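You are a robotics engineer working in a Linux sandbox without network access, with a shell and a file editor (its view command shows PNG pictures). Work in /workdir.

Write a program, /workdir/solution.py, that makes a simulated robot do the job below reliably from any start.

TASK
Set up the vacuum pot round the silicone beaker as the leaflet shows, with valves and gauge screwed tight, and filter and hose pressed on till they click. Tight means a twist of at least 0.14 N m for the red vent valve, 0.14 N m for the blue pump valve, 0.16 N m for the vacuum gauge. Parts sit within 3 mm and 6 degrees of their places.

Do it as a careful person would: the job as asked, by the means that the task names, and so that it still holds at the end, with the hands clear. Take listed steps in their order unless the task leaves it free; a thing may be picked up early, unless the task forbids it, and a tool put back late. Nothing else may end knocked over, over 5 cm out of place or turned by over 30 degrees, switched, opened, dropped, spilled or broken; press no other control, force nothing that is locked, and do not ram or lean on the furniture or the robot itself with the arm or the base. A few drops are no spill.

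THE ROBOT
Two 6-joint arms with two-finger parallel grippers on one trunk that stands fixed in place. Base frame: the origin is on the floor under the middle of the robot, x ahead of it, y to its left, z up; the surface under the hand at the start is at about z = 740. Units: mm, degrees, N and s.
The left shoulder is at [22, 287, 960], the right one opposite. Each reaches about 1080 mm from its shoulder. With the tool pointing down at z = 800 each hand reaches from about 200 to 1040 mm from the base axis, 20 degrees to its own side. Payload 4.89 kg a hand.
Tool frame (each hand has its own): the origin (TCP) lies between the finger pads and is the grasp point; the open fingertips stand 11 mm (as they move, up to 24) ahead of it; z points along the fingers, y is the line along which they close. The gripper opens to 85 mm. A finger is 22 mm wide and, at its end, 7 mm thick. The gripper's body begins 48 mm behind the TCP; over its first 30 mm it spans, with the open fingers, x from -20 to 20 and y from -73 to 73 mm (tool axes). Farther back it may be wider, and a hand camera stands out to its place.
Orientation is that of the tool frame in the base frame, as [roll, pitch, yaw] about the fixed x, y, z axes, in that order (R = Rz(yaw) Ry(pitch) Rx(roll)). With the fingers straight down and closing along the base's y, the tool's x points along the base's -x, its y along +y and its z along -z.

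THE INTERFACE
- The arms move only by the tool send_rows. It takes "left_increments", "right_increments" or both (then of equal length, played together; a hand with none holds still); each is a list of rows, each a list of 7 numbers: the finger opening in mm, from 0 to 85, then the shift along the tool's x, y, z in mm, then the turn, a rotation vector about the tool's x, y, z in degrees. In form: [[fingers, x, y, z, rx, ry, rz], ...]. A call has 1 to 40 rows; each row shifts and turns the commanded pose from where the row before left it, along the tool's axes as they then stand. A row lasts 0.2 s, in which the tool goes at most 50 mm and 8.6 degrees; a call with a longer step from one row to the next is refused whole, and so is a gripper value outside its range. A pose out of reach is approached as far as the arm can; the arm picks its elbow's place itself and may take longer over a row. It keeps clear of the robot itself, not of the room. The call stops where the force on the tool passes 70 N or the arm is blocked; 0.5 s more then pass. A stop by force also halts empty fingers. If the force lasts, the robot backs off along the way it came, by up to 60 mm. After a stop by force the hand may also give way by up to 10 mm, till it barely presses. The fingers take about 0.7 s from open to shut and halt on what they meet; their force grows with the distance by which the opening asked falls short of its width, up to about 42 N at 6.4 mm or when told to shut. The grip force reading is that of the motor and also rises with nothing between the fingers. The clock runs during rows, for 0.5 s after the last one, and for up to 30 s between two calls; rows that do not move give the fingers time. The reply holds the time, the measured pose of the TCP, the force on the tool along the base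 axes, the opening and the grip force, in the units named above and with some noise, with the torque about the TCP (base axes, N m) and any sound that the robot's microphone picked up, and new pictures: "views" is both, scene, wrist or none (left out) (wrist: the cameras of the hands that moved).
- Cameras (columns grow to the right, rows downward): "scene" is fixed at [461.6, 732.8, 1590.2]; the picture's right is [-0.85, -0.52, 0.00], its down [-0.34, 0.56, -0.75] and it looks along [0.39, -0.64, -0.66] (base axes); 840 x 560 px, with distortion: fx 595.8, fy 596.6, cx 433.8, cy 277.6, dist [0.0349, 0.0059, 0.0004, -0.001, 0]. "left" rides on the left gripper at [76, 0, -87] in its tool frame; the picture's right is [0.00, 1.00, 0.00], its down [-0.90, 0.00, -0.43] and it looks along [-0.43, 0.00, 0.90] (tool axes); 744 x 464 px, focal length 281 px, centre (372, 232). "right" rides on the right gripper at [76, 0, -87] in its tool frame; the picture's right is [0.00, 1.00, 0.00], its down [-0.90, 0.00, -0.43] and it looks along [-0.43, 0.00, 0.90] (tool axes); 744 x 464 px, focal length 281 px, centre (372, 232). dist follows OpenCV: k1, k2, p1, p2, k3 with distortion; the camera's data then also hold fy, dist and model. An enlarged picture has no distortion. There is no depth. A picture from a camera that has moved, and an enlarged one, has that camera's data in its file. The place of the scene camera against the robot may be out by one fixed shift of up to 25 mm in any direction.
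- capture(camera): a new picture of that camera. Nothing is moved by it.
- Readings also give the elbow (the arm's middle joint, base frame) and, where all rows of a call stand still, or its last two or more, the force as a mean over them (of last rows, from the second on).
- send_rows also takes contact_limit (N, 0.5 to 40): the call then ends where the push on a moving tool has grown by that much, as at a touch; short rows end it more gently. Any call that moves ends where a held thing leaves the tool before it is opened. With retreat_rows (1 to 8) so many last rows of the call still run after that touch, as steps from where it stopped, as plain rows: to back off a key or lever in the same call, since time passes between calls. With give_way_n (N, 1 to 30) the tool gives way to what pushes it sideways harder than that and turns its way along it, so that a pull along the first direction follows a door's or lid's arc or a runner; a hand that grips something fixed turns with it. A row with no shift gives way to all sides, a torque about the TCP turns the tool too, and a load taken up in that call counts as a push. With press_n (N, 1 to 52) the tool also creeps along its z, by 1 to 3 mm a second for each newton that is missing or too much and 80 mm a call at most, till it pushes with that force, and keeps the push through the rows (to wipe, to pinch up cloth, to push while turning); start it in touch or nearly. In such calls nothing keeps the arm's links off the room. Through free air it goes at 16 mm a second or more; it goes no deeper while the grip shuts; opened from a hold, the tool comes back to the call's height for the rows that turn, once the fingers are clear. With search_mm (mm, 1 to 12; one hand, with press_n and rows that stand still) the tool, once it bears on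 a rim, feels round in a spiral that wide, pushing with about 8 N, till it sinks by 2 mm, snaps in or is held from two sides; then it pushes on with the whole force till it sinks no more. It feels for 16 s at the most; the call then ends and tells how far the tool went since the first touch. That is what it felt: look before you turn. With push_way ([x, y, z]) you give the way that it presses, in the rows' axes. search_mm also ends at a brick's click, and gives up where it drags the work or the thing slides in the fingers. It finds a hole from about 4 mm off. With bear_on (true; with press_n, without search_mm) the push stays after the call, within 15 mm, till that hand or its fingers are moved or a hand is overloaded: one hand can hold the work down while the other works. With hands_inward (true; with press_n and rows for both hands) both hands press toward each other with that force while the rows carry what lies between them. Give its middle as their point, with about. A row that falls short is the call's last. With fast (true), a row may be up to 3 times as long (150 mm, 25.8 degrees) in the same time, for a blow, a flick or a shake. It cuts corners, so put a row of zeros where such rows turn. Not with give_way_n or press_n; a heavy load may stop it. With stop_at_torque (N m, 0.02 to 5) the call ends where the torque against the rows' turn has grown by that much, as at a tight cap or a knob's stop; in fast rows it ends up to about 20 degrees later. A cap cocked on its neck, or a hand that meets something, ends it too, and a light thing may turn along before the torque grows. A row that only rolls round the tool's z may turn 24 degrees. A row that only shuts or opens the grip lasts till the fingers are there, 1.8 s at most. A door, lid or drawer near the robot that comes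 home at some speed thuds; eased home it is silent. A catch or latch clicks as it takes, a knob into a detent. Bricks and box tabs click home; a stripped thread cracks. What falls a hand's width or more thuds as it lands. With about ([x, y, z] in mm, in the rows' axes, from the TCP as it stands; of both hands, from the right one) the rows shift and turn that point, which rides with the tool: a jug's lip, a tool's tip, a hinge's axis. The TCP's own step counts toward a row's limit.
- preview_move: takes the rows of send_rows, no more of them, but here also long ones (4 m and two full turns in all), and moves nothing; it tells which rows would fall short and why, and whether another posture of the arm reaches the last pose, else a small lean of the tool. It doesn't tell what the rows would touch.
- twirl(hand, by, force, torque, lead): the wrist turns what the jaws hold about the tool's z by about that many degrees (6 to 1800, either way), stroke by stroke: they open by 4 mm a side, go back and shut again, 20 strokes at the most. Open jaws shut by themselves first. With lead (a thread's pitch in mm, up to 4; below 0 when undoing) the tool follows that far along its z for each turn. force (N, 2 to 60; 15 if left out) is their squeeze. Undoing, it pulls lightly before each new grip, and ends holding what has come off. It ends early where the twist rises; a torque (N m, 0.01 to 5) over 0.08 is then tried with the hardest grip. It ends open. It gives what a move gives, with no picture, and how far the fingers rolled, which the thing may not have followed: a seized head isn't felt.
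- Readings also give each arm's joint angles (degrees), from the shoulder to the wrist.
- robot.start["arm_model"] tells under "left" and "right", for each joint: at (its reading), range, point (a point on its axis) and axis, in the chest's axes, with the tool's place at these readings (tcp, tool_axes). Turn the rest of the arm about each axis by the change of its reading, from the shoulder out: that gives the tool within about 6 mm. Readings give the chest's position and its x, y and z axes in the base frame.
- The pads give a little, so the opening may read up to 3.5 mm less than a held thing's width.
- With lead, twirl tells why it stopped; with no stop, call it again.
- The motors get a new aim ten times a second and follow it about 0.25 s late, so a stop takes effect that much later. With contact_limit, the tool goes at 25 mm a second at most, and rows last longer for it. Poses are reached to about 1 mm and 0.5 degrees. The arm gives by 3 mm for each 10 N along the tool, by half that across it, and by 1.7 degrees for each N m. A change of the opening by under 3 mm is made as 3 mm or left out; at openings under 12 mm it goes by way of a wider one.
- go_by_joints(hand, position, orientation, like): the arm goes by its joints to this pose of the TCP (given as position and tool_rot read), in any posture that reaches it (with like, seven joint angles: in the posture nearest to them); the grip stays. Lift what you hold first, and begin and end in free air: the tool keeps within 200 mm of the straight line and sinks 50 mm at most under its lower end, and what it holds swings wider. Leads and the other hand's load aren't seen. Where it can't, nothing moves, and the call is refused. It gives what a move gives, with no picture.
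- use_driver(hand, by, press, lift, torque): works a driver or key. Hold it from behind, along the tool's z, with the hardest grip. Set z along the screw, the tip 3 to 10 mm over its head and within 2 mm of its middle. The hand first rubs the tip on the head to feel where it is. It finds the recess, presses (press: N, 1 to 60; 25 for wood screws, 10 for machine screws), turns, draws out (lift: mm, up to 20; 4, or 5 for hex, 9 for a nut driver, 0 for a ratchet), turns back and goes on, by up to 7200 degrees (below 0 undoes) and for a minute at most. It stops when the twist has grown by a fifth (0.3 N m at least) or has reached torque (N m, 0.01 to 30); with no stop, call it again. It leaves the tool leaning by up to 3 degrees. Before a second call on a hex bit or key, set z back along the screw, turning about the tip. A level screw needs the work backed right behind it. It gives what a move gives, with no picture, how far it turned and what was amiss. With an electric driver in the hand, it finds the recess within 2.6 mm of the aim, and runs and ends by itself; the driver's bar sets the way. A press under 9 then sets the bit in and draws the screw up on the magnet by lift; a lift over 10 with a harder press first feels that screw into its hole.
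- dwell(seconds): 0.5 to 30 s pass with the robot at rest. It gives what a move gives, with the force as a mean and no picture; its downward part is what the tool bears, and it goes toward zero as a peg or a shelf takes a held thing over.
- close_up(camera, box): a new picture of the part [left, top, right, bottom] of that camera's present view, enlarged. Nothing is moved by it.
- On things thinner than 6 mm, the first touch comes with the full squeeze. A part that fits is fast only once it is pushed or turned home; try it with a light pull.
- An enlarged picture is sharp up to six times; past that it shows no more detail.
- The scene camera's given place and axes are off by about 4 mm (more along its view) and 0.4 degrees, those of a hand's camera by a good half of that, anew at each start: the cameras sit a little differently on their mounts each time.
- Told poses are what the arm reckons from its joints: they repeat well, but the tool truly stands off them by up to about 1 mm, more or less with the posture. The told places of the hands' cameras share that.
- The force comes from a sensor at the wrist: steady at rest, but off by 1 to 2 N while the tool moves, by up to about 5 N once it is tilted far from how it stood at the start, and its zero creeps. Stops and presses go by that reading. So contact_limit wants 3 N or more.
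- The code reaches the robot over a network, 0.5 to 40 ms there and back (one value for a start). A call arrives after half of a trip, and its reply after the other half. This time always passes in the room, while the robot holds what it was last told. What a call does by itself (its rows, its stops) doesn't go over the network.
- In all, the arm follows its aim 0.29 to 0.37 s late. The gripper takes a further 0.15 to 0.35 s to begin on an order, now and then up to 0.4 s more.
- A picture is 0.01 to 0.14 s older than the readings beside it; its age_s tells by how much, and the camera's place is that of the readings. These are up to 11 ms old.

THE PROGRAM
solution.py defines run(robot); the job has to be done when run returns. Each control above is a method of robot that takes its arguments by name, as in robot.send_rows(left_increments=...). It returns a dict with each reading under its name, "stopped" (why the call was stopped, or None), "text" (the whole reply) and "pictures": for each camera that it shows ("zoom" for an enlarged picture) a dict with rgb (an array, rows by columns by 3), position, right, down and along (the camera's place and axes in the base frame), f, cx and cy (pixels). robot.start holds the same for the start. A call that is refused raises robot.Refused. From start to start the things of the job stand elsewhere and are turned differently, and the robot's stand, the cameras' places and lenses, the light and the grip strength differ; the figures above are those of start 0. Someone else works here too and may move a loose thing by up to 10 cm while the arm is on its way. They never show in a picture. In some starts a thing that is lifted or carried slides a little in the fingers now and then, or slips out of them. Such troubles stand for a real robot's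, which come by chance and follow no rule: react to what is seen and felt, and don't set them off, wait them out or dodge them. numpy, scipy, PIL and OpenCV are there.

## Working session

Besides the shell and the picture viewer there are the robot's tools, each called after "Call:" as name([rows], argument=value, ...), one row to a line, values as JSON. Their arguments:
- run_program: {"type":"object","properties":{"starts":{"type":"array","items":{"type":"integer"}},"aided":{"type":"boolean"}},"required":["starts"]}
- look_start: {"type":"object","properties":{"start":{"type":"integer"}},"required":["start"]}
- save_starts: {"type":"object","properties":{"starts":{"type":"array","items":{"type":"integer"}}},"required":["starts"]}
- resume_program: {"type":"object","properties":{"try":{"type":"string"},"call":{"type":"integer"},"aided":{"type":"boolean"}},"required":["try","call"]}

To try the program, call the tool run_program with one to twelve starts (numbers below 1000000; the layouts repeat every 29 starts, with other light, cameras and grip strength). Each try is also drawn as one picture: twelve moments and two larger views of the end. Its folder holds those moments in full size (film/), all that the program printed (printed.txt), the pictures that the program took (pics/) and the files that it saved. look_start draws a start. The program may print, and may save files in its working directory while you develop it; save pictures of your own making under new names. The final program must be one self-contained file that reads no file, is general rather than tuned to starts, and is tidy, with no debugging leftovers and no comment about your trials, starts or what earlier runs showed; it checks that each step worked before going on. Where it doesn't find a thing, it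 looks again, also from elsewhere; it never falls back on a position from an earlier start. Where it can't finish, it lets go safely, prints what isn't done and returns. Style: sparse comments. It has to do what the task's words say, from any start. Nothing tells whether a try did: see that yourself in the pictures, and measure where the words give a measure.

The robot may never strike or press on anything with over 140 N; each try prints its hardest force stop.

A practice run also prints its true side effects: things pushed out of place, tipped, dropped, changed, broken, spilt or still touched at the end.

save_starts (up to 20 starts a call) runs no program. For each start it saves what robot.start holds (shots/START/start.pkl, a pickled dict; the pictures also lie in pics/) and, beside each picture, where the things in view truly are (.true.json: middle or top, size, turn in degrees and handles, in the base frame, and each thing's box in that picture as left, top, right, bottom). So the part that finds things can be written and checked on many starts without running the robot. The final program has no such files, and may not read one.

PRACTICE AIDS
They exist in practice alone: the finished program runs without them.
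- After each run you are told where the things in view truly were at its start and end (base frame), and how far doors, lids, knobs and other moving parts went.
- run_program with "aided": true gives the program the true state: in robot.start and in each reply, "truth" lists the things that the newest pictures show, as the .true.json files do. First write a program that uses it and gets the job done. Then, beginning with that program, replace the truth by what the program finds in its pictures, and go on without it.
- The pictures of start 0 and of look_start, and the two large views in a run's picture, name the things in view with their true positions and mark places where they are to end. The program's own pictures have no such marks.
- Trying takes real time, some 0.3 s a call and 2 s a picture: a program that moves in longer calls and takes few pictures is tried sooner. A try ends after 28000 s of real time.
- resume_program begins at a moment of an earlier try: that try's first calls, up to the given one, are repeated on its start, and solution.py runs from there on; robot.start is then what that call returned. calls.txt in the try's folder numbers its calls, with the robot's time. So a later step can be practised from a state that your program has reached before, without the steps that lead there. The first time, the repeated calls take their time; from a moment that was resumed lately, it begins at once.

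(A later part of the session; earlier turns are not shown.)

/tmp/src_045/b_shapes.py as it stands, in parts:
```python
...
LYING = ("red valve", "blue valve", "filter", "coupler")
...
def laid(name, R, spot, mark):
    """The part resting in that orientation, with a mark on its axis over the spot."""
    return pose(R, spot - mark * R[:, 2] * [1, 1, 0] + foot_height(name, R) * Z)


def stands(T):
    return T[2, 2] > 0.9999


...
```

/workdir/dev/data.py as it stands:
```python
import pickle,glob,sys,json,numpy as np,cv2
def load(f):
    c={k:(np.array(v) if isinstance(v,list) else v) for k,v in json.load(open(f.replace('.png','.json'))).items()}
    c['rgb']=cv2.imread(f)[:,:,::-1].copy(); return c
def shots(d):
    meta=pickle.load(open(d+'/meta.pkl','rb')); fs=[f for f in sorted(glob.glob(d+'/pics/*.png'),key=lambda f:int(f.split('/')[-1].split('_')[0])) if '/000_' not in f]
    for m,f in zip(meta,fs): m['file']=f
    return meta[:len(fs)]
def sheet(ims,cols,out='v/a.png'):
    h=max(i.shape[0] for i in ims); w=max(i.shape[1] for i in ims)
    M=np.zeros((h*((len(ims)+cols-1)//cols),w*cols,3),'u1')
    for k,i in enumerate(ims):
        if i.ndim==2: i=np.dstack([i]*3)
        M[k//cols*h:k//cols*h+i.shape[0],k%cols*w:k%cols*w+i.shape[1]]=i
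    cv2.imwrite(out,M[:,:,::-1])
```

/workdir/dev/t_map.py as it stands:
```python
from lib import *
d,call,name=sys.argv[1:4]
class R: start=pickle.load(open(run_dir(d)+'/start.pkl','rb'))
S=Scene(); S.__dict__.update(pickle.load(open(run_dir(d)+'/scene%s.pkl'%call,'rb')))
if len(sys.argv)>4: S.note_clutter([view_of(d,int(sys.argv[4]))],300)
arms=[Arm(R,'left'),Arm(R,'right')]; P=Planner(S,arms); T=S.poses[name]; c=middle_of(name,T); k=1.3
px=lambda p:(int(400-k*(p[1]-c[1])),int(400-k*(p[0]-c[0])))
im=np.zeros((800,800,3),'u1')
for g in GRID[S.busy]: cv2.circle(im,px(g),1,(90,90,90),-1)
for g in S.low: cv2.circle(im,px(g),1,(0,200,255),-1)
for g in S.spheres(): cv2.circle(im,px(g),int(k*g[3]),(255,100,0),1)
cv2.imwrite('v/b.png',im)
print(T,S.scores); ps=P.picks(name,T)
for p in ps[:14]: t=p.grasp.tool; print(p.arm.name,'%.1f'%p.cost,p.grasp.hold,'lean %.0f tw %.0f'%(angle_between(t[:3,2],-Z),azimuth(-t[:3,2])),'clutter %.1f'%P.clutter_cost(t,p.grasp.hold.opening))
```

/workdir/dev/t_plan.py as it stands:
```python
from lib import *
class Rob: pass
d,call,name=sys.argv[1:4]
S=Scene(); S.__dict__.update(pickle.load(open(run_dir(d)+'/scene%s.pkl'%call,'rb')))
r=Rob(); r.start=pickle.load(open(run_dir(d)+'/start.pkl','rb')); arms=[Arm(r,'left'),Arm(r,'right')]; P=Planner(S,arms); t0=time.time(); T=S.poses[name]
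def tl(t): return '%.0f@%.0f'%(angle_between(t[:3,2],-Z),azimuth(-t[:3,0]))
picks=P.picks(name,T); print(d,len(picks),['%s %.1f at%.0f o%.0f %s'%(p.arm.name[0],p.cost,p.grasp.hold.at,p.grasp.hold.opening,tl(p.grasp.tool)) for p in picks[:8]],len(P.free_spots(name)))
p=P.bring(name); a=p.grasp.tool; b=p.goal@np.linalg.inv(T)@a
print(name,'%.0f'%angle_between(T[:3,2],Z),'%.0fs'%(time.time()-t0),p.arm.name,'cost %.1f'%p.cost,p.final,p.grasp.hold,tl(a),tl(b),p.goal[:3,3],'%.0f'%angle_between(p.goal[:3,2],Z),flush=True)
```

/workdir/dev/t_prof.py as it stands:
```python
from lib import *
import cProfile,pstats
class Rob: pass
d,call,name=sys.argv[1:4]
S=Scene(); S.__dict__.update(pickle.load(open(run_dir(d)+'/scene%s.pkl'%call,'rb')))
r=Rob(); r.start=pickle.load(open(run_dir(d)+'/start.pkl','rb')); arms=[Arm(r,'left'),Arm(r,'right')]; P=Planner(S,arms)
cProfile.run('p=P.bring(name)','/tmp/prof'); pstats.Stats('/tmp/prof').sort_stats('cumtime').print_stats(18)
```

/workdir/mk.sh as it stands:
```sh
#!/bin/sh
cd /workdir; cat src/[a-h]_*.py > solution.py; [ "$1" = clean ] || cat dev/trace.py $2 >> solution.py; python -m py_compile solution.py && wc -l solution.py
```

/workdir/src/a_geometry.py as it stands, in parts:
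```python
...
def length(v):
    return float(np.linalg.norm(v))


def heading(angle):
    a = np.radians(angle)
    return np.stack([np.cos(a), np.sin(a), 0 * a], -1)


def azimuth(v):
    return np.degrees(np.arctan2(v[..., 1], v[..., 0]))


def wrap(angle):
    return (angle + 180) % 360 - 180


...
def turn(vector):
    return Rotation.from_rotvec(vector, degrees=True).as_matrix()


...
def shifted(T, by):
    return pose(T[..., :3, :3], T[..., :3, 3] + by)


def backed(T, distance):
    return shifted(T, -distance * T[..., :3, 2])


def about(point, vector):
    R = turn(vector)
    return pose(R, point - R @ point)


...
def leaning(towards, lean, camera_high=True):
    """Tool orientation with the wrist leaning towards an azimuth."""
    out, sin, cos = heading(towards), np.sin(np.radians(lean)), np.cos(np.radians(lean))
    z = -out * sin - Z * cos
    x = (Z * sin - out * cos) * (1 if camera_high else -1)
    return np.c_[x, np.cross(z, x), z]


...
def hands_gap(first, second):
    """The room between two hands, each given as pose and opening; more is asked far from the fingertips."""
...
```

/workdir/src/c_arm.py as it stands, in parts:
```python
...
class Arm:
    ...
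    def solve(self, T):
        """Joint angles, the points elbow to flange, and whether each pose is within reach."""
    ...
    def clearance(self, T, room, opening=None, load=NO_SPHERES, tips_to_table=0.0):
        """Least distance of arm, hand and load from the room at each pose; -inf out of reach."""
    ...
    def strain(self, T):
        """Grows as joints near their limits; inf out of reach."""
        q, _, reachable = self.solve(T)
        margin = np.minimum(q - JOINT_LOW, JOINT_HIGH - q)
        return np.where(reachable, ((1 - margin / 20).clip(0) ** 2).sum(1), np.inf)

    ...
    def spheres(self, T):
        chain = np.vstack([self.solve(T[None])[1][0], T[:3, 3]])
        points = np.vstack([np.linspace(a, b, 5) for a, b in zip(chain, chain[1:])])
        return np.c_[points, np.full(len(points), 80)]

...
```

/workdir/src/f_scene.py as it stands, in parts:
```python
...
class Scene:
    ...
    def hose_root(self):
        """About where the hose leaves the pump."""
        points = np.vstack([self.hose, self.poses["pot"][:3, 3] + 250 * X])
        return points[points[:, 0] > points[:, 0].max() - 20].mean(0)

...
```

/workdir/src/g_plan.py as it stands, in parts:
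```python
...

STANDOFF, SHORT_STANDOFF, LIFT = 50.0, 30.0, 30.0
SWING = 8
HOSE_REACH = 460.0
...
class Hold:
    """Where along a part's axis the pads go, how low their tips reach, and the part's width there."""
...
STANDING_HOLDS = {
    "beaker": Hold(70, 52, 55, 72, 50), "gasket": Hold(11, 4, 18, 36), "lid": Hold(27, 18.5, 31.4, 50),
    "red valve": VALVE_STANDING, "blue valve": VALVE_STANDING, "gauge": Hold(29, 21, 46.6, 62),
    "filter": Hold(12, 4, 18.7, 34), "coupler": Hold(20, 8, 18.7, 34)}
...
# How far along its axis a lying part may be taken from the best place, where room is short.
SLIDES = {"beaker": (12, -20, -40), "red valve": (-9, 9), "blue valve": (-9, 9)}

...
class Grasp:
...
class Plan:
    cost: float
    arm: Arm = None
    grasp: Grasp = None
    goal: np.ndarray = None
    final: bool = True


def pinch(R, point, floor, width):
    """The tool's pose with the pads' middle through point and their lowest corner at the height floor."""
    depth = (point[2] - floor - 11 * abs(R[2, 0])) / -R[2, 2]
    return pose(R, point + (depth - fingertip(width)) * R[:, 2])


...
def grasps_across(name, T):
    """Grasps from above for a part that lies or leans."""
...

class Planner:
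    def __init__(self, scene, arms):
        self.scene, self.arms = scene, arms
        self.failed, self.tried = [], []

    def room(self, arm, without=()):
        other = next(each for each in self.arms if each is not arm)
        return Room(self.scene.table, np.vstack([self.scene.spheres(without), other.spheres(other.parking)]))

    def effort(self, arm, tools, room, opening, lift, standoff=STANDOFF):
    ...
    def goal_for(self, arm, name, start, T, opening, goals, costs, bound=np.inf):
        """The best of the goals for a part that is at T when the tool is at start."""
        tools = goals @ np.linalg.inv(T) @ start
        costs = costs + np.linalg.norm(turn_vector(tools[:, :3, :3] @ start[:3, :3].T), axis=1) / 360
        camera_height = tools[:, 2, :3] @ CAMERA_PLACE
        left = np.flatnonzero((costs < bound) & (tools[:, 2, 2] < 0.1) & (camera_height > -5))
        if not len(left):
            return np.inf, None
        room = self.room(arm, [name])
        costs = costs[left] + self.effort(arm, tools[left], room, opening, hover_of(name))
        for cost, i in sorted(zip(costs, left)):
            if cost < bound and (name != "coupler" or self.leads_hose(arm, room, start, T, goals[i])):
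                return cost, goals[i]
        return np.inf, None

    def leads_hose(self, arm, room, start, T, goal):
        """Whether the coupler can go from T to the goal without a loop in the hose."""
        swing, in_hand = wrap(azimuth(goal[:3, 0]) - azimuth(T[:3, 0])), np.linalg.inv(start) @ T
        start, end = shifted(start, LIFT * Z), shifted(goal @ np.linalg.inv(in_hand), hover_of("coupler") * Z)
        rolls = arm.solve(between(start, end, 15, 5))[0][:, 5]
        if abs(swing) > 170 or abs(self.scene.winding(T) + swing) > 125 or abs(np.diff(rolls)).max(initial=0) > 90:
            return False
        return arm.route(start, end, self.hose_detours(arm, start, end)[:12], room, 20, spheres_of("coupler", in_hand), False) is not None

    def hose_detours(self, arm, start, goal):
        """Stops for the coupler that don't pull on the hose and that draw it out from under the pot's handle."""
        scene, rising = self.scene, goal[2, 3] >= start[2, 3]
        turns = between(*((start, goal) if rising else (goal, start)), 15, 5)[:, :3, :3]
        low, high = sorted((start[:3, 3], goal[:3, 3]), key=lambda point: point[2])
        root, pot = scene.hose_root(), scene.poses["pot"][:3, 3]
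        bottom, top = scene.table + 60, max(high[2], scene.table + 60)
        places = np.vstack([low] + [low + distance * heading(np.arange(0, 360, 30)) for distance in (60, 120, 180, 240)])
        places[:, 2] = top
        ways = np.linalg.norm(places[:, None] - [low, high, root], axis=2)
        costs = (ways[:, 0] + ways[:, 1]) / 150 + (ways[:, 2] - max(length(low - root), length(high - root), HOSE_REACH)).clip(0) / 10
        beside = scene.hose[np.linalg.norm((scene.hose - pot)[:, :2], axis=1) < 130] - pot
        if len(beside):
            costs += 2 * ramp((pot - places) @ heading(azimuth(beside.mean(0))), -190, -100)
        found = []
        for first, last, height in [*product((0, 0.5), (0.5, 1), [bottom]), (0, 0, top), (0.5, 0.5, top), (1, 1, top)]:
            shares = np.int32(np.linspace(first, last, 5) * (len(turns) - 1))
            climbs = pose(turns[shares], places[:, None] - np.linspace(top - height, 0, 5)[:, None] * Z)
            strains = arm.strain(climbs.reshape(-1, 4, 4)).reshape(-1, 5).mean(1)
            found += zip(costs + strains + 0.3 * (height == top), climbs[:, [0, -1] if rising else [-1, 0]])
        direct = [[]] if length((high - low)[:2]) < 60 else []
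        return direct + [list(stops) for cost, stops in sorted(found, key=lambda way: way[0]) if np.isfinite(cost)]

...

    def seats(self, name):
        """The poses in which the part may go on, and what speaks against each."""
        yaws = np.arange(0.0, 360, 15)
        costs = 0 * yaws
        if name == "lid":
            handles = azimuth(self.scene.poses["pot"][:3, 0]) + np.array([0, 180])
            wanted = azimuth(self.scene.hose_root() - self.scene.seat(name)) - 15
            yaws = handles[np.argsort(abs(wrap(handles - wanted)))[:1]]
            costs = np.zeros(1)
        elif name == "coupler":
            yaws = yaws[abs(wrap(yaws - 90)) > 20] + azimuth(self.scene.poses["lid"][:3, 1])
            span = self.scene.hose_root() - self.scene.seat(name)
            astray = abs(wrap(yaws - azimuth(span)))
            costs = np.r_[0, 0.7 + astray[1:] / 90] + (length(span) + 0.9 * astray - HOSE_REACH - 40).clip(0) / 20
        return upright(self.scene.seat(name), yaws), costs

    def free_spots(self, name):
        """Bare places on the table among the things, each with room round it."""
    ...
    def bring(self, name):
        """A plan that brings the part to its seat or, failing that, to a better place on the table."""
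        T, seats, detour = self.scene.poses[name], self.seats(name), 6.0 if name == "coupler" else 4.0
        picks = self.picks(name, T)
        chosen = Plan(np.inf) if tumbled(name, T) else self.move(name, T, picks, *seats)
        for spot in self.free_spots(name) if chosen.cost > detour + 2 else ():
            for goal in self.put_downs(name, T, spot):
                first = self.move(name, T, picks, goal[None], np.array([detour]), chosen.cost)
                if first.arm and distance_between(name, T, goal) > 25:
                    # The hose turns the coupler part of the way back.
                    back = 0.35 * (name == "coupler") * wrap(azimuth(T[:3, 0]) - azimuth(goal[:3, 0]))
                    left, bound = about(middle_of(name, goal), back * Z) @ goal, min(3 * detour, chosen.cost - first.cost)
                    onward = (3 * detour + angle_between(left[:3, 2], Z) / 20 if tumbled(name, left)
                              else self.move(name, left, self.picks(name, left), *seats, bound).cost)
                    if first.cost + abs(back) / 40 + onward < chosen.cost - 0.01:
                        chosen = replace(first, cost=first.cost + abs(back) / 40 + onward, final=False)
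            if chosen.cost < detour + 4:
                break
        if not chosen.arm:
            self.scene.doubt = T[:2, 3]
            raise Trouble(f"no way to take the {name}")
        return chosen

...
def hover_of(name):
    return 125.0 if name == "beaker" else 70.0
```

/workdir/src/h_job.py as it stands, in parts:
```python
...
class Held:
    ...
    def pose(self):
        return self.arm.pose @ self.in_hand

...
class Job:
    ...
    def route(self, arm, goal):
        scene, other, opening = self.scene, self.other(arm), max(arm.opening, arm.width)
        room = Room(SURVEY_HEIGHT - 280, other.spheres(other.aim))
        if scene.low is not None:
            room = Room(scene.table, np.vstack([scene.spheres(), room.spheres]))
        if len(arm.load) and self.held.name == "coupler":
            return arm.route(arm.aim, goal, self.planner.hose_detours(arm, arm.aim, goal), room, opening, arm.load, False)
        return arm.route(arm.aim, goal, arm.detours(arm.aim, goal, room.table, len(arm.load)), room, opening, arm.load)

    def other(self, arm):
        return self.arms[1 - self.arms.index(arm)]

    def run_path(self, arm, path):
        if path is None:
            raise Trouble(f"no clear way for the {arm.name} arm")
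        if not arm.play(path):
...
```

```bash
cd /workdir; export OMP_NUM_THREADS=1; cat > dev/t_ho0.py <<'E'
from lib import *
SLIDES['coupler']=(-4,-7)
T=laid('coupler',np.c_[Y,Z,X],np.zeros(3),17)
print(T)
for g in grasps_across('coupler',T):
    if g.hold.width>20: continue
    giver=np.linalg.inv(T)@g.tool; out=[]
    for towards,lean in product((0,),(0,15)):
        for floor in (14,17,20,22,24):
            tool=pinch(leaning(towards,lean),29*Z,floor,18.7)
            gaps=[hands_gap((giver,18.7),(backed(tool,b),34)) for b in (0,15,40)]+[hands_gap((backed(giver,b),g.hold.opening),(tool,18.7)) for b in (0,15,40)]
            out.append('%5.1f'%min(gaps))
        out.append('|')
    t=g.tool
    print('at %4.1f lean %3.0f cam %s'%(g.hold.at,np.degrees(np.arctan2(-t[0,2],-t[2,2])),'top ' if t[0,0]>0 else 'foot'),' '.join(out))
E
python dev/t_ho0.py
```

```text
[[  0.    0.    1.  -17. ]
 [  1.    0.    0.    0. ]
 [  0.    1.    0.    9.3]
 [  0.    0.    0.    1. ]]
at 10.3 lean   0 cam foot  -3.8  -3.8  -2.4  -0.4   1.6 |  -2.8  -1.2  -2.0  -0.5   1.5 |
at 10.3 lean  -0 cam foot  -3.8  -3.8  -2.4  -0.4   1.4 |  -2.9  -1.2  -2.0  -0.5   1.5 |
at  6.3 lean  -0 cam foot  -3.8  -1.4   1.4   3.2   5.1 |  -0.4  -1.0   1.5   3.5   5.4 |
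at  3.3 lean  -0 cam foot  -1.4   1.4   4.1   6.0   8.0 |  -0.3   1.6   4.5   6.5   8.2 |
at 10.3 lean  15 cam foot  -3.9  -3.9  -3.8  -3.8  -3.8 |  -6.4  -5.6  -3.8  -2.5  -3.1 |
at 10.3 lean  15 cam foot  -3.9  -3.9  -3.8  -3.8  -3.8 |  -6.4  -5.6  -3.8  -2.5  -3.1 |
at  6.3 lean  15 cam foot  -3.9  -3.8  -3.8  -2.6  -0.7 |  -4.9  -2.8  -2.0  -2.5  -0.7 |
at  3.3 lean  15 cam foot  -3.8  -3.8  -1.6   0.3   2.2 |  -2.3  -1.2  -1.7   0.3   2.2 |
at 10.3 lean  15 cam top   -3.9  -3.9  -3.8  -3.8  -3.8 |  -6.4  -5.6  -3.8  -3.6  -3.6 |
at 10.3 lean  15 cam top   -3.9  -3.9  -3.8  -3.8  -3.8 |  -6.4  -5.6  -3.8  -3.6  -3.6 |
at  6.3 lean  15 cam top   -3.9  -3.8  -3.8  -3.6  -3.6 |  -4.9  -3.6  -3.6  -3.6  -3.6 |
at  3.3 lean  15 cam top   -3.8  -3.8  -3.6  -3.6  -3.6 |  -3.6  -3.6  -3.6  -3.6  -3.6 |
at 10.3 lean  30 cam foot -14.5 -14.5 -14.5 -14.5 -14.5 | -14.5 -14.5 -14.5 -14.5 -14.5 |
at 10.3 lean  30 cam foot -14.5 -14.5 -14.5 -14.5 -14.5 | -14.5 -14.5 -14.5 -14.5 -14.5 |
at  6.3 lean  30 cam foot -14.5 -14.5 -14.5 -14.2 -12.3 | -14.5 -14.5 -14.5 -12.7 -10.8 |
at  3.3 lean  30 cam foot -14.5 -14.5 -13.2 -11.3 -10.1 | -14.5 -14.5 -11.9 -11.4  -9.7 |
at 10.3 lean  30 cam top  -29.3 -27.0 -27.0 -26.3 -28.3 | -18.0 -18.0 -18.0 -18.0 -18.0 |
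at 10.3 lean  30 cam top  -29.3 -27.0 -27.0 -26.3 -28.3 | -18.0 -18.0 -18.0 -18.0 -18.0 |
at  6.3 lean  30 cam top  -27.0 -27.0 -28.3 -28.7 -28.1 | -18.0 -18.0 -18.0 -18.0 -18.0 |
at  3.3 lean  30 cam top  -27.0 -28.3 -28.7 -27.1 -28.3 | -18.7 -18.7 -18.7 -18.7 -18.7 |
at 10.3 lean  45 cam foot -27.8 -27.1 -28.2 -28.4 -27.6 | -20.3 -19.7 -19.7 -19.7 -19.7 |
at 10.3 lean  45 cam foot -27.8 -27.1 -28.2 -28.4 -27.6 | -20.3 -19.7 -19.7 -19.7 -19.7 |
at  6.3 lean  45 cam foot -27.1 -28.4 -27.6 -27.6 -27.8 | -20.3 -20.0 -19.6 -19.6 -19.4 |
at  3.3 lean  45 cam foot -28.4 -27.6 -27.1 -27.8 -27.8 | -20.8 -20.0 -19.7 -19.1 -18.7 |
at 10.3 lean  45 cam top  -29.2 -29.6 -29.4 -29.2 -29.9 | -25.7 -25.7 -25.7 -25.3 -23.7 |
at 10.3 lean  45 cam top  -29.2 -29.6 -29.4 -29.2 -29.9 | -25.7 -25.7 -25.7 -25.3 -23.7 |
at  6.3 lean  45 cam top  -29.6 -28.8 -29.9 -29.7 -29.5 | -26.8 -26.6 -23.7 -23.7 -23.6 |
at  3.3 lean  45 cam top  -28.8 -29.9 -28.8 -30.1 -30.1 | -26.8 -23.7 -23.7 -23.3 -22.5 |
at 10.3 lean  -0 cam top   -3.8  -3.8  -2.4  -0.4   1.6 |  -2.8  -1.2  -2.0  -0.5   1.5 |
at 10.3 lean  -0 cam top   -3.8  -3.8  -2.4  -0.4   1.4 |  -2.9  -1.2  -2.0  -0.5   1.5 |
at  6.3 lean  -0 cam top   -3.8  -1.4   1.4   3.2   5.1 |  -0.4  -1.0   1.5   3.5   5.4 |
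at  3.3 lean  -0 cam top   -1.4   1.4   4.1   6.0   8.0 |  -0.3   1.6   4.5   6.5   8.2 |
at 10.3 lean -15 cam top   -3.6  -1.7   1.2   3.2   4.7 |  -0.4  -0.9   1.2   3.1   5.1 |
at 10.3 lean -15 cam top   -3.6  -1.7   0.2   1.1   2.8 |  -1.8  -0.9   1.2   2.3   3.2 |
at  6.3 lean -15 cam top   -0.7   0.5   2.8   4.6   6.4 |   0.2   2.3   3.9   5.1   6.7 |
at  3.3 lean -15 cam top    0.5   2.8   5.5   7.4   9.3 |   2.5   4.5   6.3   7.8   9.5 |
at 10.3 lean -15 cam foot  -3.6  -1.7   1.2   3.2   4.7 |  -0.4  -0.9   1.2   3.1   5.1 |
at 10.3 lean -15 cam foot  -3.6  -1.7   0.2   1.1   2.8 |  -1.8  -0.9   1.2   2.3   3.2 |
at  6.3 lean -15 cam foot  -0.7   0.5   2.8   4.6   6.4 |   0.2   2.3   3.9   5.1   6.7 |
at  3.3 lean -15 cam foot   0.5   2.8   5.5   7.4   9.3 |   2.5   4.5   6.3   7.8   9.5 |
at 10.3 lean -30 cam top   -2.7  -0.1   2.5   3.5   4.2 |  -0.2   0.1   2.5   4.2   5.0 |
at 10.3 lean -30 cam top   -2.7  -0.1   0.2   0.6   1.9 |  -2.3   0.1   2.2   1.9   2.5 |
at  6.3 lean -30 cam top    0.1   0.2   1.9   3.5   5.2 |   1.2   3.0   3.3   4.2   5.5 |
at  3.3 lean -30 cam top    0.2   1.9   4.3   6.0   7.6 |   3.6   3.9   5.2   6.5   7.9 |
at 10.3 lean -30 cam foot  -2.7  -0.1   2.5   3.5   4.2 |  -0.2   0.1   2.5   4.2   5.0 |
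at 10.3 lean -30 cam foot  -2.7  -0.1   0.2   0.6   1.9 |  -2.3   0.1   2.2   1.9   2.5 |
at  6.3 lean -30 cam foot   0.1   0.2   1.9   3.5   5.2 |   1.2   3.0   3.3   4.2   5.5 |
at  3.3 lean -30 cam foot   0.2   1.9   4.3   6.0   7.6 |   3.6   3.9   5.2   6.5   7.9 |
at 10.3 lean -45 cam top   -2.8  -0.7   1.4   2.9   3.2 |  -0.2  -0.4   1.4   2.8   3.9 |
at 10.3 lean -45 cam top   -2.8  -0.7   0.1   0.1   0.1 |  -2.8  -1.9  -0.2   0.9   0.9 |
at  6.3 lean -45 cam top    0.0   0.1   0.1   0.8   2.4 |  -1.9   0.5   1.9   2.0   2.9 |
at  3.3 lean -45 cam top    0.1   0.1   1.5   3.3   5.2 |   0.3   2.7   3.0   4.0   5.5 |
at 10.3 lean -45 cam foot  -2.8  -0.7   1.4   2.9   3.2 |  -0.2  -0.4   1.4   2.8   3.9 |
at 10.3 lean -45 cam foot  -2.8  -0.7   0.1   0.1   0.1 |  -2.8  -1.9  -0.2   0.9   0.9 |
at  6.3 lean -45 cam foot   0.0   0.1   0.1   0.8   2.4 |  -1.9   0.5   1.9   2.0   2.9 |
at  3.3 lean -45 cam foot   0.1   0.1   1.5   3.3   5.2 |   0.3   2.7   3.0   4.0   5.5 |
```

```bash
cd /workdir; export OMP_NUM_THREADS=1; grep -n "def ramp" -A4 src/*.py; python - <<'E'
import sys; sys.path.insert(0,'dev'); from ed import sub
sub('g','''STANDOFF, SHORT_STANDOFF, LIFT = 50.0, 30.0, 30.0''','''STANDOFF, SHORT_STANDOFF, LONG_STANDOFF, LIFT = 50.0, 30.0, 110.0, 30.0''')
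sub('g','''"blue valve": (-9, 9)}''','''"blue valve": (-9, 9), "filter": (8, 15), "coupler": (-4,)}''')
sub('g','''    final: bool = True

''','''    final: bool = True
    second: "Plan" = None  # for the other hand, which takes the part over at the goal

''')
sub('g','''class Planner:
''','''def second_grasps(giver, opening):
    """Grasps on the top of a coupler that the giver holds by its foot, all in the coupler's frame."""
    hold = STANDING_HOLDS["coupler"]
    for towards, lean in product((0, 180), (0, 15)):
        for floor in np.arange(17, 26, 1.5):
            tool = pinch(leaning(towards, lean), 29 * Z, floor, hold.width)
            if all(hands_gap((giver, hold.width), (backed(tool, back), hold.opening)) > 0.5
                   and hands_gap((backed(giver, back), opening), (tool, hold.width)) > 0.5 for back in (0, 15, 40)):
                yield Grasp(tool, hold, (floor - 17) / 6 + lean / 15 + towards / 200)
                break


class Planner:
''')
sub('g','''    def room(self, arm, without=()):
        other = next(each for each in self.arms if each is not arm)
''','''    def other(self, arm):
        return self.arms[1 - self.arms.index(arm)]

    def room(self, arm, without=()):
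        other = self.other(arm)
''')
sub('g','''self.leads_hose(arm, room, start, T, goals[i])):''','''self.leads_hose(arm, start, T, shifted(goals[i], hover_of(name) * Z))):''')
sub('g','''    def leads_hose(self, arm, room, start, T, goal):''','''    def leads_hose(self, arm, start, T, goal):''')
sub('g','''        start, end = shifted(start, LIFT * Z), shifted(goal @ np.linalg.inv(in_hand), hover_of("coupler") * Z)
''','''        start, end, room = shifted(start, LIFT * Z), goal @ np.linalg.inv(in_hand), self.room(arm, ["coupler"])
''')
sub('g','''        bottom, top = scene.table + 60, max(high[2], scene.table + 60)
''','''        bottom, top = np.maximum([low[2], high[2]], scene.table + 60)
''')
sub('g','''        if len(beside):
''','''        if len(beside) and bottom < scene.table + 100:
''')
sub('g','''        direct = [[]] if length((high - low)[:2]) < 60 else []''','''        direct = [[]] if length((high - low)[:2]) < 60 or bottom > scene.table + 100 else []''')
sub('g','''    def seats(self, name):''','''    def meetings(self, T):
        """Poses in the air near its seat for a coupler that lies at T, and what speaks against each."""
        scene, hinge = self.scene, heading(azimuth(T[:3, 2]) + 90)
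        seat, root = scene.seat("coupler"), scene.hose_root()
        far, way, up, yaw, rise = np.array(list(product((140, 220), range(0, 360, 30), (-30, 50), range(-160, 161, 20), range(0, 91, 18)))).T
        points = seat + far[:, None] * heading(way) + up[:, None] * Z
        winding = abs(scene.winding(T) + yaw + wrap(azimuth(root - T[:3, 3]) - azimuth(root - points)))
        pull = (np.linalg.norm(points - root, axis=1) + 0.9 * winding - HOSE_REACH - 40).clip(0)
        costs = winding / 120 + abs(yaw) / 240 + pull / 20 + (np.linalg.norm(points - T[:3, 3], axis=1) + far) / 600
        poses = pose(turn(np.outer(yaw, Z)) @ turn(-np.outer(rise, hinge)) @ T[:3, :3], points)
        return poses[winding < 125], costs[winding < 125]

    def can_meet(self, arm, tool, other_tool):
        """Whether the arm can come to the tool's pose while the other one stands at its own."""
        room = self.room(arm, ["coupler"])
        room.spheres = np.vstack([room.spheres, self.other(arm).spheres(other_tool)[:-4]])
        return arm.clearance(np.array([tool, backed(tool, LONG_STANDOFF)]), room, 40).min() > 15

    def hand_over(self, T, picks, bound):
        """The best way to lift the lying coupler with one hand and to put it on with the other."""
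        meetings, costs = self.meetings(T)
        ways, chosen = [], Plan(bound)
        for pick in islice((pick for pick in picks if pick.grasp.tool[:3, 2] @ T[:3, 2] > -0.1 and pick.grasp.hold.width < 25), 16):
            giver, taker, first = pick.arm, self.other(pick.arm), np.linalg.inv(T) @ pick.grasp.tool
            for grasp in second_grasps(first, pick.grasp.hold.opening):
                total = costs + 2 + pick.cost + grasp.cost + (pick.grasp.tool[2, 0] < -0.1)
                for arm, tools in ((giver, meetings @ first), (taker, meetings @ grasp.tool)):
                    total += arm.strain(tools) + arm.strain(backed(tools, LONG_STANDOFF)) + 0.5 * arm.side * tools[:, 1, 2] + 0.5
                ways += [(total[i], pick, grasp, meetings[i]) for i in np.argsort(total)[:12]]
        for cost, pick, grasp, M in sorted(ways, key=lambda way: way[0])[:100]:
            giver, taker, tools = pick.arm, self.other(pick.arm), (M @ np.linalg.inv(T) @ pick.grasp.tool, M @ grasp.tool)
            if cost > chosen.cost - 1:
                break
            if self.can_meet(giver, *tools) and self.can_meet(taker, *tools[::-1]) and self.leads_hose(giver, pick.grasp.tool, T, M):
                seats, seat_costs = self.seats("coupler")
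                cost, seat = self.goal_for(taker, "coupler", tools[1], M, grasp.hold.opening, seats, seat_costs + cost, chosen.cost)
                if cost < chosen.cost:
                    chosen = replace(pick, cost=cost, goal=M, second=Plan(cost, taker, grasp, seat))
        return chosen

    def seats(self, name):''')
sub('g','''        for spot in self.free_spots(name) if chosen.cost > detour + 2 else ():''','''        if name == "coupler" and not stands(T) and chosen.cost > 5:
            chosen = min(chosen, self.hand_over(T, picks, chosen.cost), key=lambda plan: plan.cost)
        for spot in self.free_spots(name) if chosen.cost > detour + 2 else ():''')
sub('g','''6.0 if name == "coupler" else 4.0''','''14.0 if name == "coupler" else 4.0''')
sub('h','''    def other(self, arm):
        return self.arms[1 - self.arms.index(arm)]

''','')
s=open('src/h_job.py').read().replace('self.other(arm)','self.planner.other(arm)'); open('src/h_job.py','w').write(s)
E
cat >> dev/t_plan.py <<'E'
if p.second:
    M=p.goal; g=p.second; c=M@g.grasp.tool
    print('   HANDOVER at',M[:3,3],'barb %.0f'%azimuth(M[:3,0]),'axis %.0f'%azimuth(M[:3,2]),'taker cost %.1f'%g.grasp.cost,tl(c),'seat barb %.0f'%azimuth(g.goal[:3,0]),'winding %.0f'%S.winding(T),'from',T[:3,3], 'q',p.arm.solve(b[None])[0].round(),g.arm.solve(c[None])[0].round())
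E
./mk.sh; for a in "046_start128 503" "046_start133 395" "046_start135 379"; do python dev/t_plan.py $a coupler; done
```

```text
src/d_vision.py:9:def ramp(value, low, high):
src/d_vision.py-10-    return np.clip((value - low) / (high - low), 0, 1)
src/d_vision.py-11-
src/d_vision.py-12-
src/d_vision.py-13-def chroma(rgb):
2154 solution.py
046_start128 7 ['r 2.0 at10 o32 45@9', 'r 2.7 at10 o32 30@9', 'r 3.4 at10 o26 45@9', 'r 3.7 at10 o26 30@9', 'r 4.7 at6 o26 45@9', 'r 4.7 at6 o26 30@9', 'r 5.1 at6 o26 15@9'] 8
coupler 90 42s right cost 9.7 True Hold(at=10.3, floor=2.5, width=18.7, opening=32, squeeze=0.0) 45@9 45@109 [ 736.08  -96.98 1091.61] 90
   HANDOVER at [ 736.08  -96.98 1091.61] barb 19 axis 109 taker cost 2.4 90@-146 seat barb -0 winding -118 from [943.28 -79.35 886.64] q [[   2.   36.   54.   74.   47. -113.]] [[ 14.  44.  90. 225.  48. -92.]]
046_start133 6 ['r 1.7 at18 o51 15@12', 'r 2.3 at18 o51 30@12', 'r 3.2 at18 o42 15@12', 'r 3.8 at18 o42 30@12', 'r 5.4 at6 o26 15@-78', 'r 5.4 at6 o26 15@102'] 8
coupler 90 42s right cost 17.9 False Hold(at=np.float64(17.65), floor=2.5, width=np.float64(35.3), opening=np.float64(51.3), squeeze=0.0) 15@12 15@-33 [ 827.65 -191.22  886.19] 90
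046_start135 32 ['r 0.3 at10 o32 45@28', 'r 0.5 at10 o32 30@28', 'r 0.5 at10 o32 45@-152', 'r 0.6 at10 o32 30@-152', 'r 0.7 at10 o32 15@28', 'r 0.8 at10 o32 15@-152', 'r 1.0 at10 o32 0@28', 'r 1.2 at10 o32 0@-152'] 8
coupler 90 7s right cost 4.9 True Hold(at=10.3, floor=2.5, width=18.7, opening=32, squeeze=0.0) 30@-152 66@-72 [ 699.57 -191.76 1011.8 ] 54
   HANDOVER at [ 699.57 -191.76 1011.8 ] barb 22 axis 108 taker cost 0.2 54@22 seat barb -4 winding -102 from [ 891.36 -178.45  885.55] q [[-10.  37.  68.  58.  37.  37.]] [[ 24.  37.  81. 161.  53.  63.]]
```

```bash
cd /workdir; export OMP_NUM_THREADS=1; python dev/t_map.py 046_start128 503 coupler | tail -9; cp v/b.png v/b1.png; python dev/t_map.py 046_start133 395 coupler | tail -9; python - <<'E'
import cv2,numpy as np
a=cv2.imread('v/b1.png')[150:650,150:650]; b=cv2.imread('v/b.png')[150:650,150:650]; cv2.imwrite('v/c.png',np.hstack([a,b]))
E
ls runs/046_start133 runs/046_start133/film; head -30 runs/046_start133/trace.txt | cut -c1-150
```

```text
 [  0.03  -1.     0.   886.64]
 [  0.     0.     0.     1.  ]] {'pot': 0.5882699489593506, 'coupler': np.float64(0.6481294731299082), 'beaker': 0.5709695219993591, 'gasket': 0.5181738138198853, 'lid': 0.5998719930648804, 'red valve': 0.6774138808250427, 'blue valve': 0.7112321853637695, 'gauge': 0.629593014717102, 'filter': 0.45}
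right 2.0 Hold(at=10.3, floor=2.5, width=18.7, opening=32, squeeze=0.0) lean 45 tw -171 clutter 1.4
right 2.7 Hold(at=10.3, floor=2.5, width=18.7, opening=32, squeeze=0.0) lean 30 tw -171 clutter 2.1
right 3.4 Hold(at=10.3, floor=2.5, width=18.7, opening=25.7, squeeze=0.0) lean 45 tw -171 clutter 1.3
right 3.7 Hold(at=10.3, floor=2.5, width=18.7, opening=25.7, squeeze=0.0) lean 30 tw -171 clutter 1.6
right 4.7 Hold(at=6.300000000000001, floor=2.5, width=18.7, opening=25.7, squeeze=0.0) lean 45 tw -171 clutter 1.9
right 4.7 Hold(at=6.300000000000001, floor=2.5, width=18.7, opening=25.7, squeeze=0.0) lean 30 tw -171 clutter 2.0
right 5.1 Hold(at=6.300000000000001, floor=2.5, width=18.7, opening=25.7, squeeze=0.0) lean 15 tw -171 clutter 2.0
 [ -0.2   -0.01  -0.98 -61.36]
 [  0.03  -1.     0.   886.16]
 [  0.     0.     0.     1.  ]] {'pot': 0.5653323531150818, 'coupler': 0.6383171081542969, 'beaker': 0.6921623349189758, 'gasket': 0.5332826375961304, 'lid': 0.7082456350326538, 'red valve': 0.69728022813797, 'blue valve': 0.5600261092185974, 'gauge': 0.7232271432876587, 'filter': 0.45}
right 1.7 Hold(at=np.float64(17.65), floor=2.5, width=np.float64(35.3), opening=np.float64(51.3), squeeze=0.0) lean 15 tw -168 clutter 0.0
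right 2.3 Hold(at=np.float64(17.65), floor=2.5, width=np.float64(35.3), opening=np.float64(51.3), squeeze=0.0) lean 30 tw -168 clutter 0.0
right 3.2 Hold(at=np.float64(17.65), floor=2.5, width=np.float64(35.3), opening=np.float64(42.3), squeeze=0.0) lean 15 tw -168 clutter 0.0
right 3.8 Hold(at=np.float64(17.65), floor=2.5, width=np.float64(35.3), opening=np.float64(42.3), squeeze=0.0) lean 30 tw -168 clutter 0.0
right 5.4 Hold(at=6.300000000000001, floor=2.5, width=18.7, opening=25.7, squeeze=0.0) lean 15 tw -78 clutter 0.4
right 5.4 Hold(at=6.300000000000001, floor=2.5, width=18.7, opening=25.7, squeeze=0.0) lean 15 tw -78 clutter 0.4
runs/046_start133:
calls.txt
film
film.png
pics
printed.txt
rows.txt
scene.pkl
scene118.pkl
scene196.pkl
scene213.pkl
scene216.pkl
scene294.pkl
scene367.pkl
scene395.pkl
scene415.pkl
scene45.pkl
scene520.pkl
scene549.pkl
scene554.pkl
scene557.pkl
scene70.pkl
scene95.pkl
solution.py
start.pkl
trace.txt
views.pkl

runs/046_start133/film:
00_0s.png
01_37s.png
02_89s.png
03_143s.png
04_209s.png
05_304s.png
06_380s.png
07_534s.png
08_754s.png
09_933s.png
10_1099s.png
11_1228s.png
[45 50] table 877.0 [(True, array([-1. , -1.1,  1.8])), (True, array([1. , 0.3, 1.1]))]
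[45 50]   0.60 gasket [888.4 335.7 876.9] yaw 0 tilt 0.0 TRUE [889.0, 336.0] 878.0 y-90.0 t0
[45 50]   0.58 lid [648.1 367.1 876.6] yaw -154 tilt 0.0 TRUE [648.0, 367.0] 878.0 y-154.0 t0
[45 50]   0.64 pot [735.6  66.7 876.7] yaw 84 tilt 0.0 TRUE [736.0, 67.0] 878.0 y-95.0 t0
[45 50]   0.80 blue valve [598.4 120.8 890.3] yaw 36 tilt 89.9 TRUE [599.0, 120.0] 878.0 y-143.0 t90
[45 50]   0.61 gauge [ 882.4 -203.4  877. ] yaw 0 tilt 0.0 TRUE [881.0, -204.0] 878.0 y-104.0 t0
[45 50]   0.64 coupler [878.  -78.6 886.2] yaw -78 tilt 89.9 TRUE [873.0, -79.0] 877.0 y9.0 t90
[45 50]   0.76 red valve [ 796.7 -236.6  890.3] yaw 120 tilt 89.9 TRUE [797.0, -236.0] 878.0 y-59.0 t90
[45 50]   0.84 filter [ 679.2 -120.9  886.4] yaw -45 tilt 89.8 TRUE [680.0, -121.0] 878.0 y-45.0 t90
[45 50]   0.66 beaker [ 597.6 -139.3  877.2] yaw 0 tilt 0.0 TRUE [598.0, -140.0] 878.0 y-132.0 t0
[45 50] PLAN beaker  left 0.7 w 55 72 pick lean 0 tw -60 hi place lean 0 tw -60 hi yaw 0
[50 72]   locate 0.63 0.63 by [ 0.3 -2.9  1.3] beaker [ 597.9 -142.2  878.5] yaw 0 tilt 0.0 TRUE [598.0, -140.0] 878.0 y-132.0 t0
[54 81]   took 0.60 shown 0.59 [0.  0.1 0.5] 0.3 w 55.2 beaker [ 596.8 -142.3  878.4] yaw 0 tilt 0.0 TRUE [597.0, -141.0] 907.0 y-132.0 t0 F [ 0.1 -0.
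[57 90]   held 0.57 [-1.8 -0.3 -0.1] 1.1 SLID beaker [ 736.7   65.3 1009.7] yaw 96 tilt 1.1 TRUE [737.0, 68.0] 1009.0 y-132.0 t0
[57 90]   support True 0.63 by [ 0.3 -2.3 -1. ] seat [735.9  64.4 884.8] pot [735.9  64.4 876.8] yaw 86 tilt 0.0 TRUE [736.0, 67.0] 878.0 y-95.0 t0
[61 99]   held 0.66 [ 1.2 -0.2 -0.5] 0.7  beaker [736.5  64.4 903.4] yaw -0 tilt 0.3 TRUE [737.0, 67.0] 902.0 y-132.0 t1
[61 99]   support True 0.53 by [ 0.2 -0.   0.3] seat [736.1  64.4 885.1] pot [736.1  64.4 877.1] yaw 86 tilt 0.0 TRUE [736.0, 67.0] 878.0 y-95.0 t0
[63 105]   lower [-0.8  0.2  2.1] F [ 0.2 -0.4  2. ]
[70 112]   support True 0.61 by [-0.4  0.4 -0.5] seat [735.8  64.8 884.5] pot [735.8  64.8 876.5] yaw 86 tilt 0.0 TRUE [736.0, 67.0] 878.0 y-95.0 t0
[70 112]   inspect 0.61 0.69 0.69 off [-0.1  0.6  1.7] beaker [735.7  65.4 886.2] yaw -0 tilt 0.0 TRUE [736.0, 67.0] 886.0 y-133.0 t0
[70 112] DONE beaker cpu 47
[70 112] PLAN gasket  left 0.7 w 18 36 pick lean 0 tw -15 hi place lean 0 tw -15 hi yaw 0
[73 123]   locate 0.57 0.57 by [ 1.4 -1.5 -1.2] gasket [889.8 334.2 876.8] yaw 0 tilt 0.0 TRUE [889.0, 336.0] 878.0 y-90.0 t0
[77 132]   took 0.60 shown 0.60 [-0.  0.  0.] 0.1 w 17.6 gasket [892.  332.2 876.9] yaw 0 tilt 0.0 TRUE [891.0, 334.0] 907.0 y-92.0 t0 F [-0.8 -0.3 -1
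[80 145]   held 0.65 [-0.4  0.3 -0.2] 0.1  gasket [ 735.4   64.2 1041.7] yaw -0 tilt 0.3 TRUE [735.0, 66.0] 1042.0 y-92.0 t0
[80 145]   support True 0.58 by [ 3.   2.  -1.4] seat [738.8  66.8 970.2] pot [738.8  66.8 875.2] yaw 84 tilt 0.0 TRUE [736.0, 67.0] 878.0 y-95.0 t0
[84 151]   held 0.65 [-0.4 -0.  -0.5] 0.0  gasket [739.6  66.  986.4] yaw -0 tilt 0.4 TRUE [739.0, 68.0] 987.0 y-92.0 t0
[84 151]   support True 0.57 by [-0.3 -0.2  0.5] seat [738.5  66.6 970.7] pot [738.5  66.6 875.7] yaw 84 tilt 0.0 TRUE [736.0, 67.0] 878.0 y-95.0 t0
[86 156]   lower [-0.8 -0.2  4.7] F [-0.8 -1.  -1.2]
[88 160]   lower [-2.2 -0.3  1.2] F [-1.1 -0.7  2.2]
```

View /workdir/v/c.png

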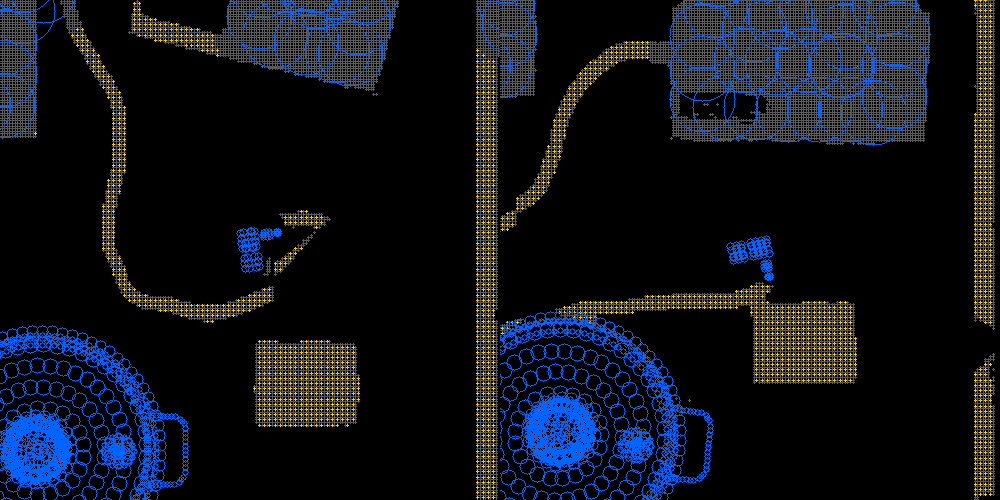

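```bash
cd /workdir; grep -n "def walls_round" -A22 src/e_search.py; grep -n "def large_and_small" -A14 src/e_search.py; ls shots | tr '\n' ' '; python - <<'E'
import json,glob
for s in (17,12):
    for f in glob.glob('/workdir/shots/%d/pics/*scene*.true.json'%s):
        d=json.load(open(f)); d=d if isinstance(d,list) else d.get('things',d)
        for t in d:
            if 'pump' in t['name'] and 'valve' not in t['name'] or 'coupler' in t['name'] or 'block' in t['name']: print(s,{k:v for k,v in t.items() if k!='box'})
E
python - <<'E'
import cv2,numpy as np
a=cv2.imread('/workdir/runs/046_start133/film/06_380s.png'); print(a.shape); cv2.imwrite('/workdir/v/c.png',a)
E
```

```text
230:def walls_round(large, table, behind):
231-    """Spheres along the outlines of the large things that lie behind a given x."""
232-    tall = [NO_SPHERES]
233-    for setback, heights in ((24, (20, 60, 110)), (60, (160, 205, 250))):
234-        inner = cv2.erode(large, disc(setback))
235-        for contour in cv2.findContours(inner, cv2.RETR_LIST, cv2.CHAIN_APPROX_NONE)[0]:
236-            points = GRID[contour[::12, 0, 1], contour[::12, 0, 0]]
237-            tall += [[[x, y, table + height, 26]] for x, y, _ in points if x > behind for height in heights]
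238-    return np.vstack(tall)
221:def large_and_small(busy):
222-    """Splits a map of what isn't bare table into its large and its small things."""
223-    busy = cv2.morphologyEx(np.uint8(busy), cv2.MORPH_OPEN, disc(2))
224-    large, medium = (cv2.morphologyEx(cv2.morphologyEx(busy, cv2.MORPH_CLOSE, disc(gaps)), cv2.MORPH_OPEN, disc(size))
225-                     for gaps, size in ((6, 36), (14, 26)))
226-    large |= medium & cv2.dilate(large, disc(80))
227-    return large, busy > cv2.dilate(large, disc(8))
228-
229-
230-def walls_round(large, table, behind):
231-    """Spheres along the outlines of the large things that lie behind a given x."""
232-    tall = [NO_SPHERES]
233-    for setback, heights in ((24, (20, 60, 110)), (60, (160, 205, 250))):
234-        inner = cv2.erode(large, disc(setback))
235-        for contour in cv2.findContours(inner, cv2.RETR_LIST, cv2.CHAIN_APPROX_NONE)[0]:
0 1 10 11 12 13 14 15 16 17 18 19 2 20 21 22 23 24 25 26 27 28 3 4 5 6 7 8 87 9 96 17 {'name': 'blue hose coupler', 'centre': [873.0, -79.0, 888.0], 'size': [19.0, 30.0, 36.0], 'yaw': 9.0, 'tilt': 90, 'foot_top_z': [877.0, 898.0]}
17 {'name': 'gauge block', 'centre': [805.0, -120.0, 885.0], 'size': [80.0, 60.0, 14.0], 'yaw': -89.0, 'tilt': 0, 'foot_top_z': [878.0, 892.0]}
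12 {'name': 'blue hose coupler', 'centre': [962.0, -83.0, 888.0], 'size': [19.0, 30.0, 36.0], 'yaw': 97.0, 'tilt': 90, 'foot_top_z': [876.0, 900.0]}
(400, 640, 3)
```

View /workdir/v/c.png

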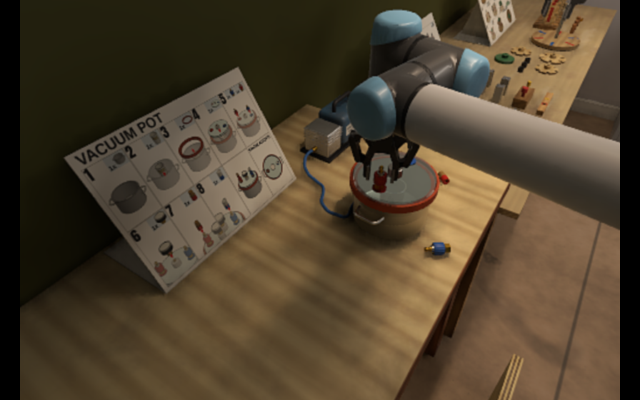

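```bash
cd /workdir; export OMP_NUM_THREADS=1; python - <<'E'
import sys; sys.path.insert(0,'dev'); from ed import sub
sub('g','''    lengthways, rolls = Hold(size / 2, across.floor, size, size + 16), (0,) if name in LYING else (0, -10, 10, -20, 20, -30, 30)
''','''    lengthways, rolls = Hold(size / 2, across.floor, size, size + 16), (0, -10, 10, -20, 20, -30, 30)[:3 if name in LYING else 7]
''')
sub('g','''                slid, taper = about(foot, roll * axis) @ shifted(tool, slide * axis), 0.08 * slide * (name == "beaker")
''','''                slid = about(foot, roll * axis) @ shifted(tool, slide * axis + abs(roll) / 4 * (name in LYING) * Z)
                taper = 0.08 * slide * (name == "beaker")
''')
sub('g','''        ways, chosen = [], Plan(bound)
        for pick in islice((pick for pick in picks if pick.grasp.tool[:3, 2] @ T[:3, 2] > -0.1 and pick.grasp.hold.width < 25), 16):''','''        ways, chosen = [], Plan(bound)
        for pick in islice((pick for pick in picks if pick.grasp.tool[:3, 2] @ T[:3, 2] > -0.1 and pick.grasp.hold.width < 25), 16):''')
E
./mk.sh; for a in "046_start133 395" "046_start138 387"; do python dev/t_plan.py $a $( [ "$a" = "046_start138 387" ] && echo filter || echo coupler); done;  python dev/t_prof.py 046_start128 503 coupler | head -22 | cut -c1-130
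```

```text
2155 solution.py
046_start133 29 ['r 1.7 at18 o51 15@12', 'r 2.3 at18 o51 30@12', 'r 3.2 at18 o42 15@12', 'r 3.3 at10 o26 18@99', 'r 3.4 at10 o26 31@-72', 'r 3.4 at10 o26 31@108', 'r 3.5 at10 o26 18@-75', 'r 3.5 at10 o26 18@105'] 8
coupler 90 3s right cost 9.0 True Hold(at=6.300000000000001, floor=2.5, width=18.7, opening=25.7, squeeze=0.0) 18@99 34@-61 [ 657.92 -112.33 1012.61] 72
   HANDOVER at [ 657.92 -112.33 1012.61] barb 31 axis 122 taker cost 0.5 72@31 seat barb -7 winding 163 from [874.39 -61.36 886.16] q [[ 7. 35. 59. 70. 65. 59.]] [[ 19.  34. 106. 208.  53.  74.]]
046_start138 8 ['r 3.3 at13 o26 18@145', 'r 3.3 at13 o26 18@-35', 'r 4.0 at21 o26 18@145', 'r 4.0 at21 o26 18@-35', 'r 5.2 at28 o26 18@145', 'r 5.2 at28 o26 18@-35', 'r 6.1 at28 o26 10@143', 'r 6.2 at28 o26 0@143'] 8
filter 90 1s right cost 5.1 True Hold(at=13, floor=2.5, width=18.7, opening=25.7, squeeze=0.0) 18@145 75@175 [ 716.7    82.19 1040.68] 0
Sat Dec 26 14:48:25 2026    /tmp/prof

         2730172 function calls (2730164 primitive calls) in 42.700 seconds

   Ordered by: cumulative time
   List reduced from 229 to 18 due to restriction <18>

   ncalls  tottime  percall  cumtime  percall filename:lineno(function)
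        1    0.000    0.000   42.700   42.700 {built-in method builtins.exec}
        1    0.000    0.000   42.700   42.700 <string>:1(<module>)
        1    0.001    0.001   42.700   42.700 /workdir/src/g_plan.py:287(bring)
        1    0.041    0.041   42.371   42.371 /workdir/src/g_plan.py:221(hand_over)
       36    0.008    0.000   38.934    1.081 /workdir/src/g_plan.py:162(leads_hose)
       36    0.066    0.002   38.302    1.064 /workdir/src/c_arm.py:180(route)
      700    0.543    0.001   36.899    0.053 /workdir/src/c_arm.py:187(leg)
      872    9.010    0.010   35.557    0.041 /workdir/src/c_arm.py:73(clearance)
    19884    7.704    0.000    7.707    0.000 {built-in method scipy.spatial._distance_pybind.cdist_euclidean}
    12971    4.244    0.000    7.397    0.001 /workdir/src/a_geometry.py:165(segment_distance)
    10895    0.478    0.000    5.116    0.000 /workdir/src/a_geometry.py:148(hand_distance)
   159708    4.442    0.000    4.442    0.000 {method 'reduce' of 'numpy.ufunc' objects}
```

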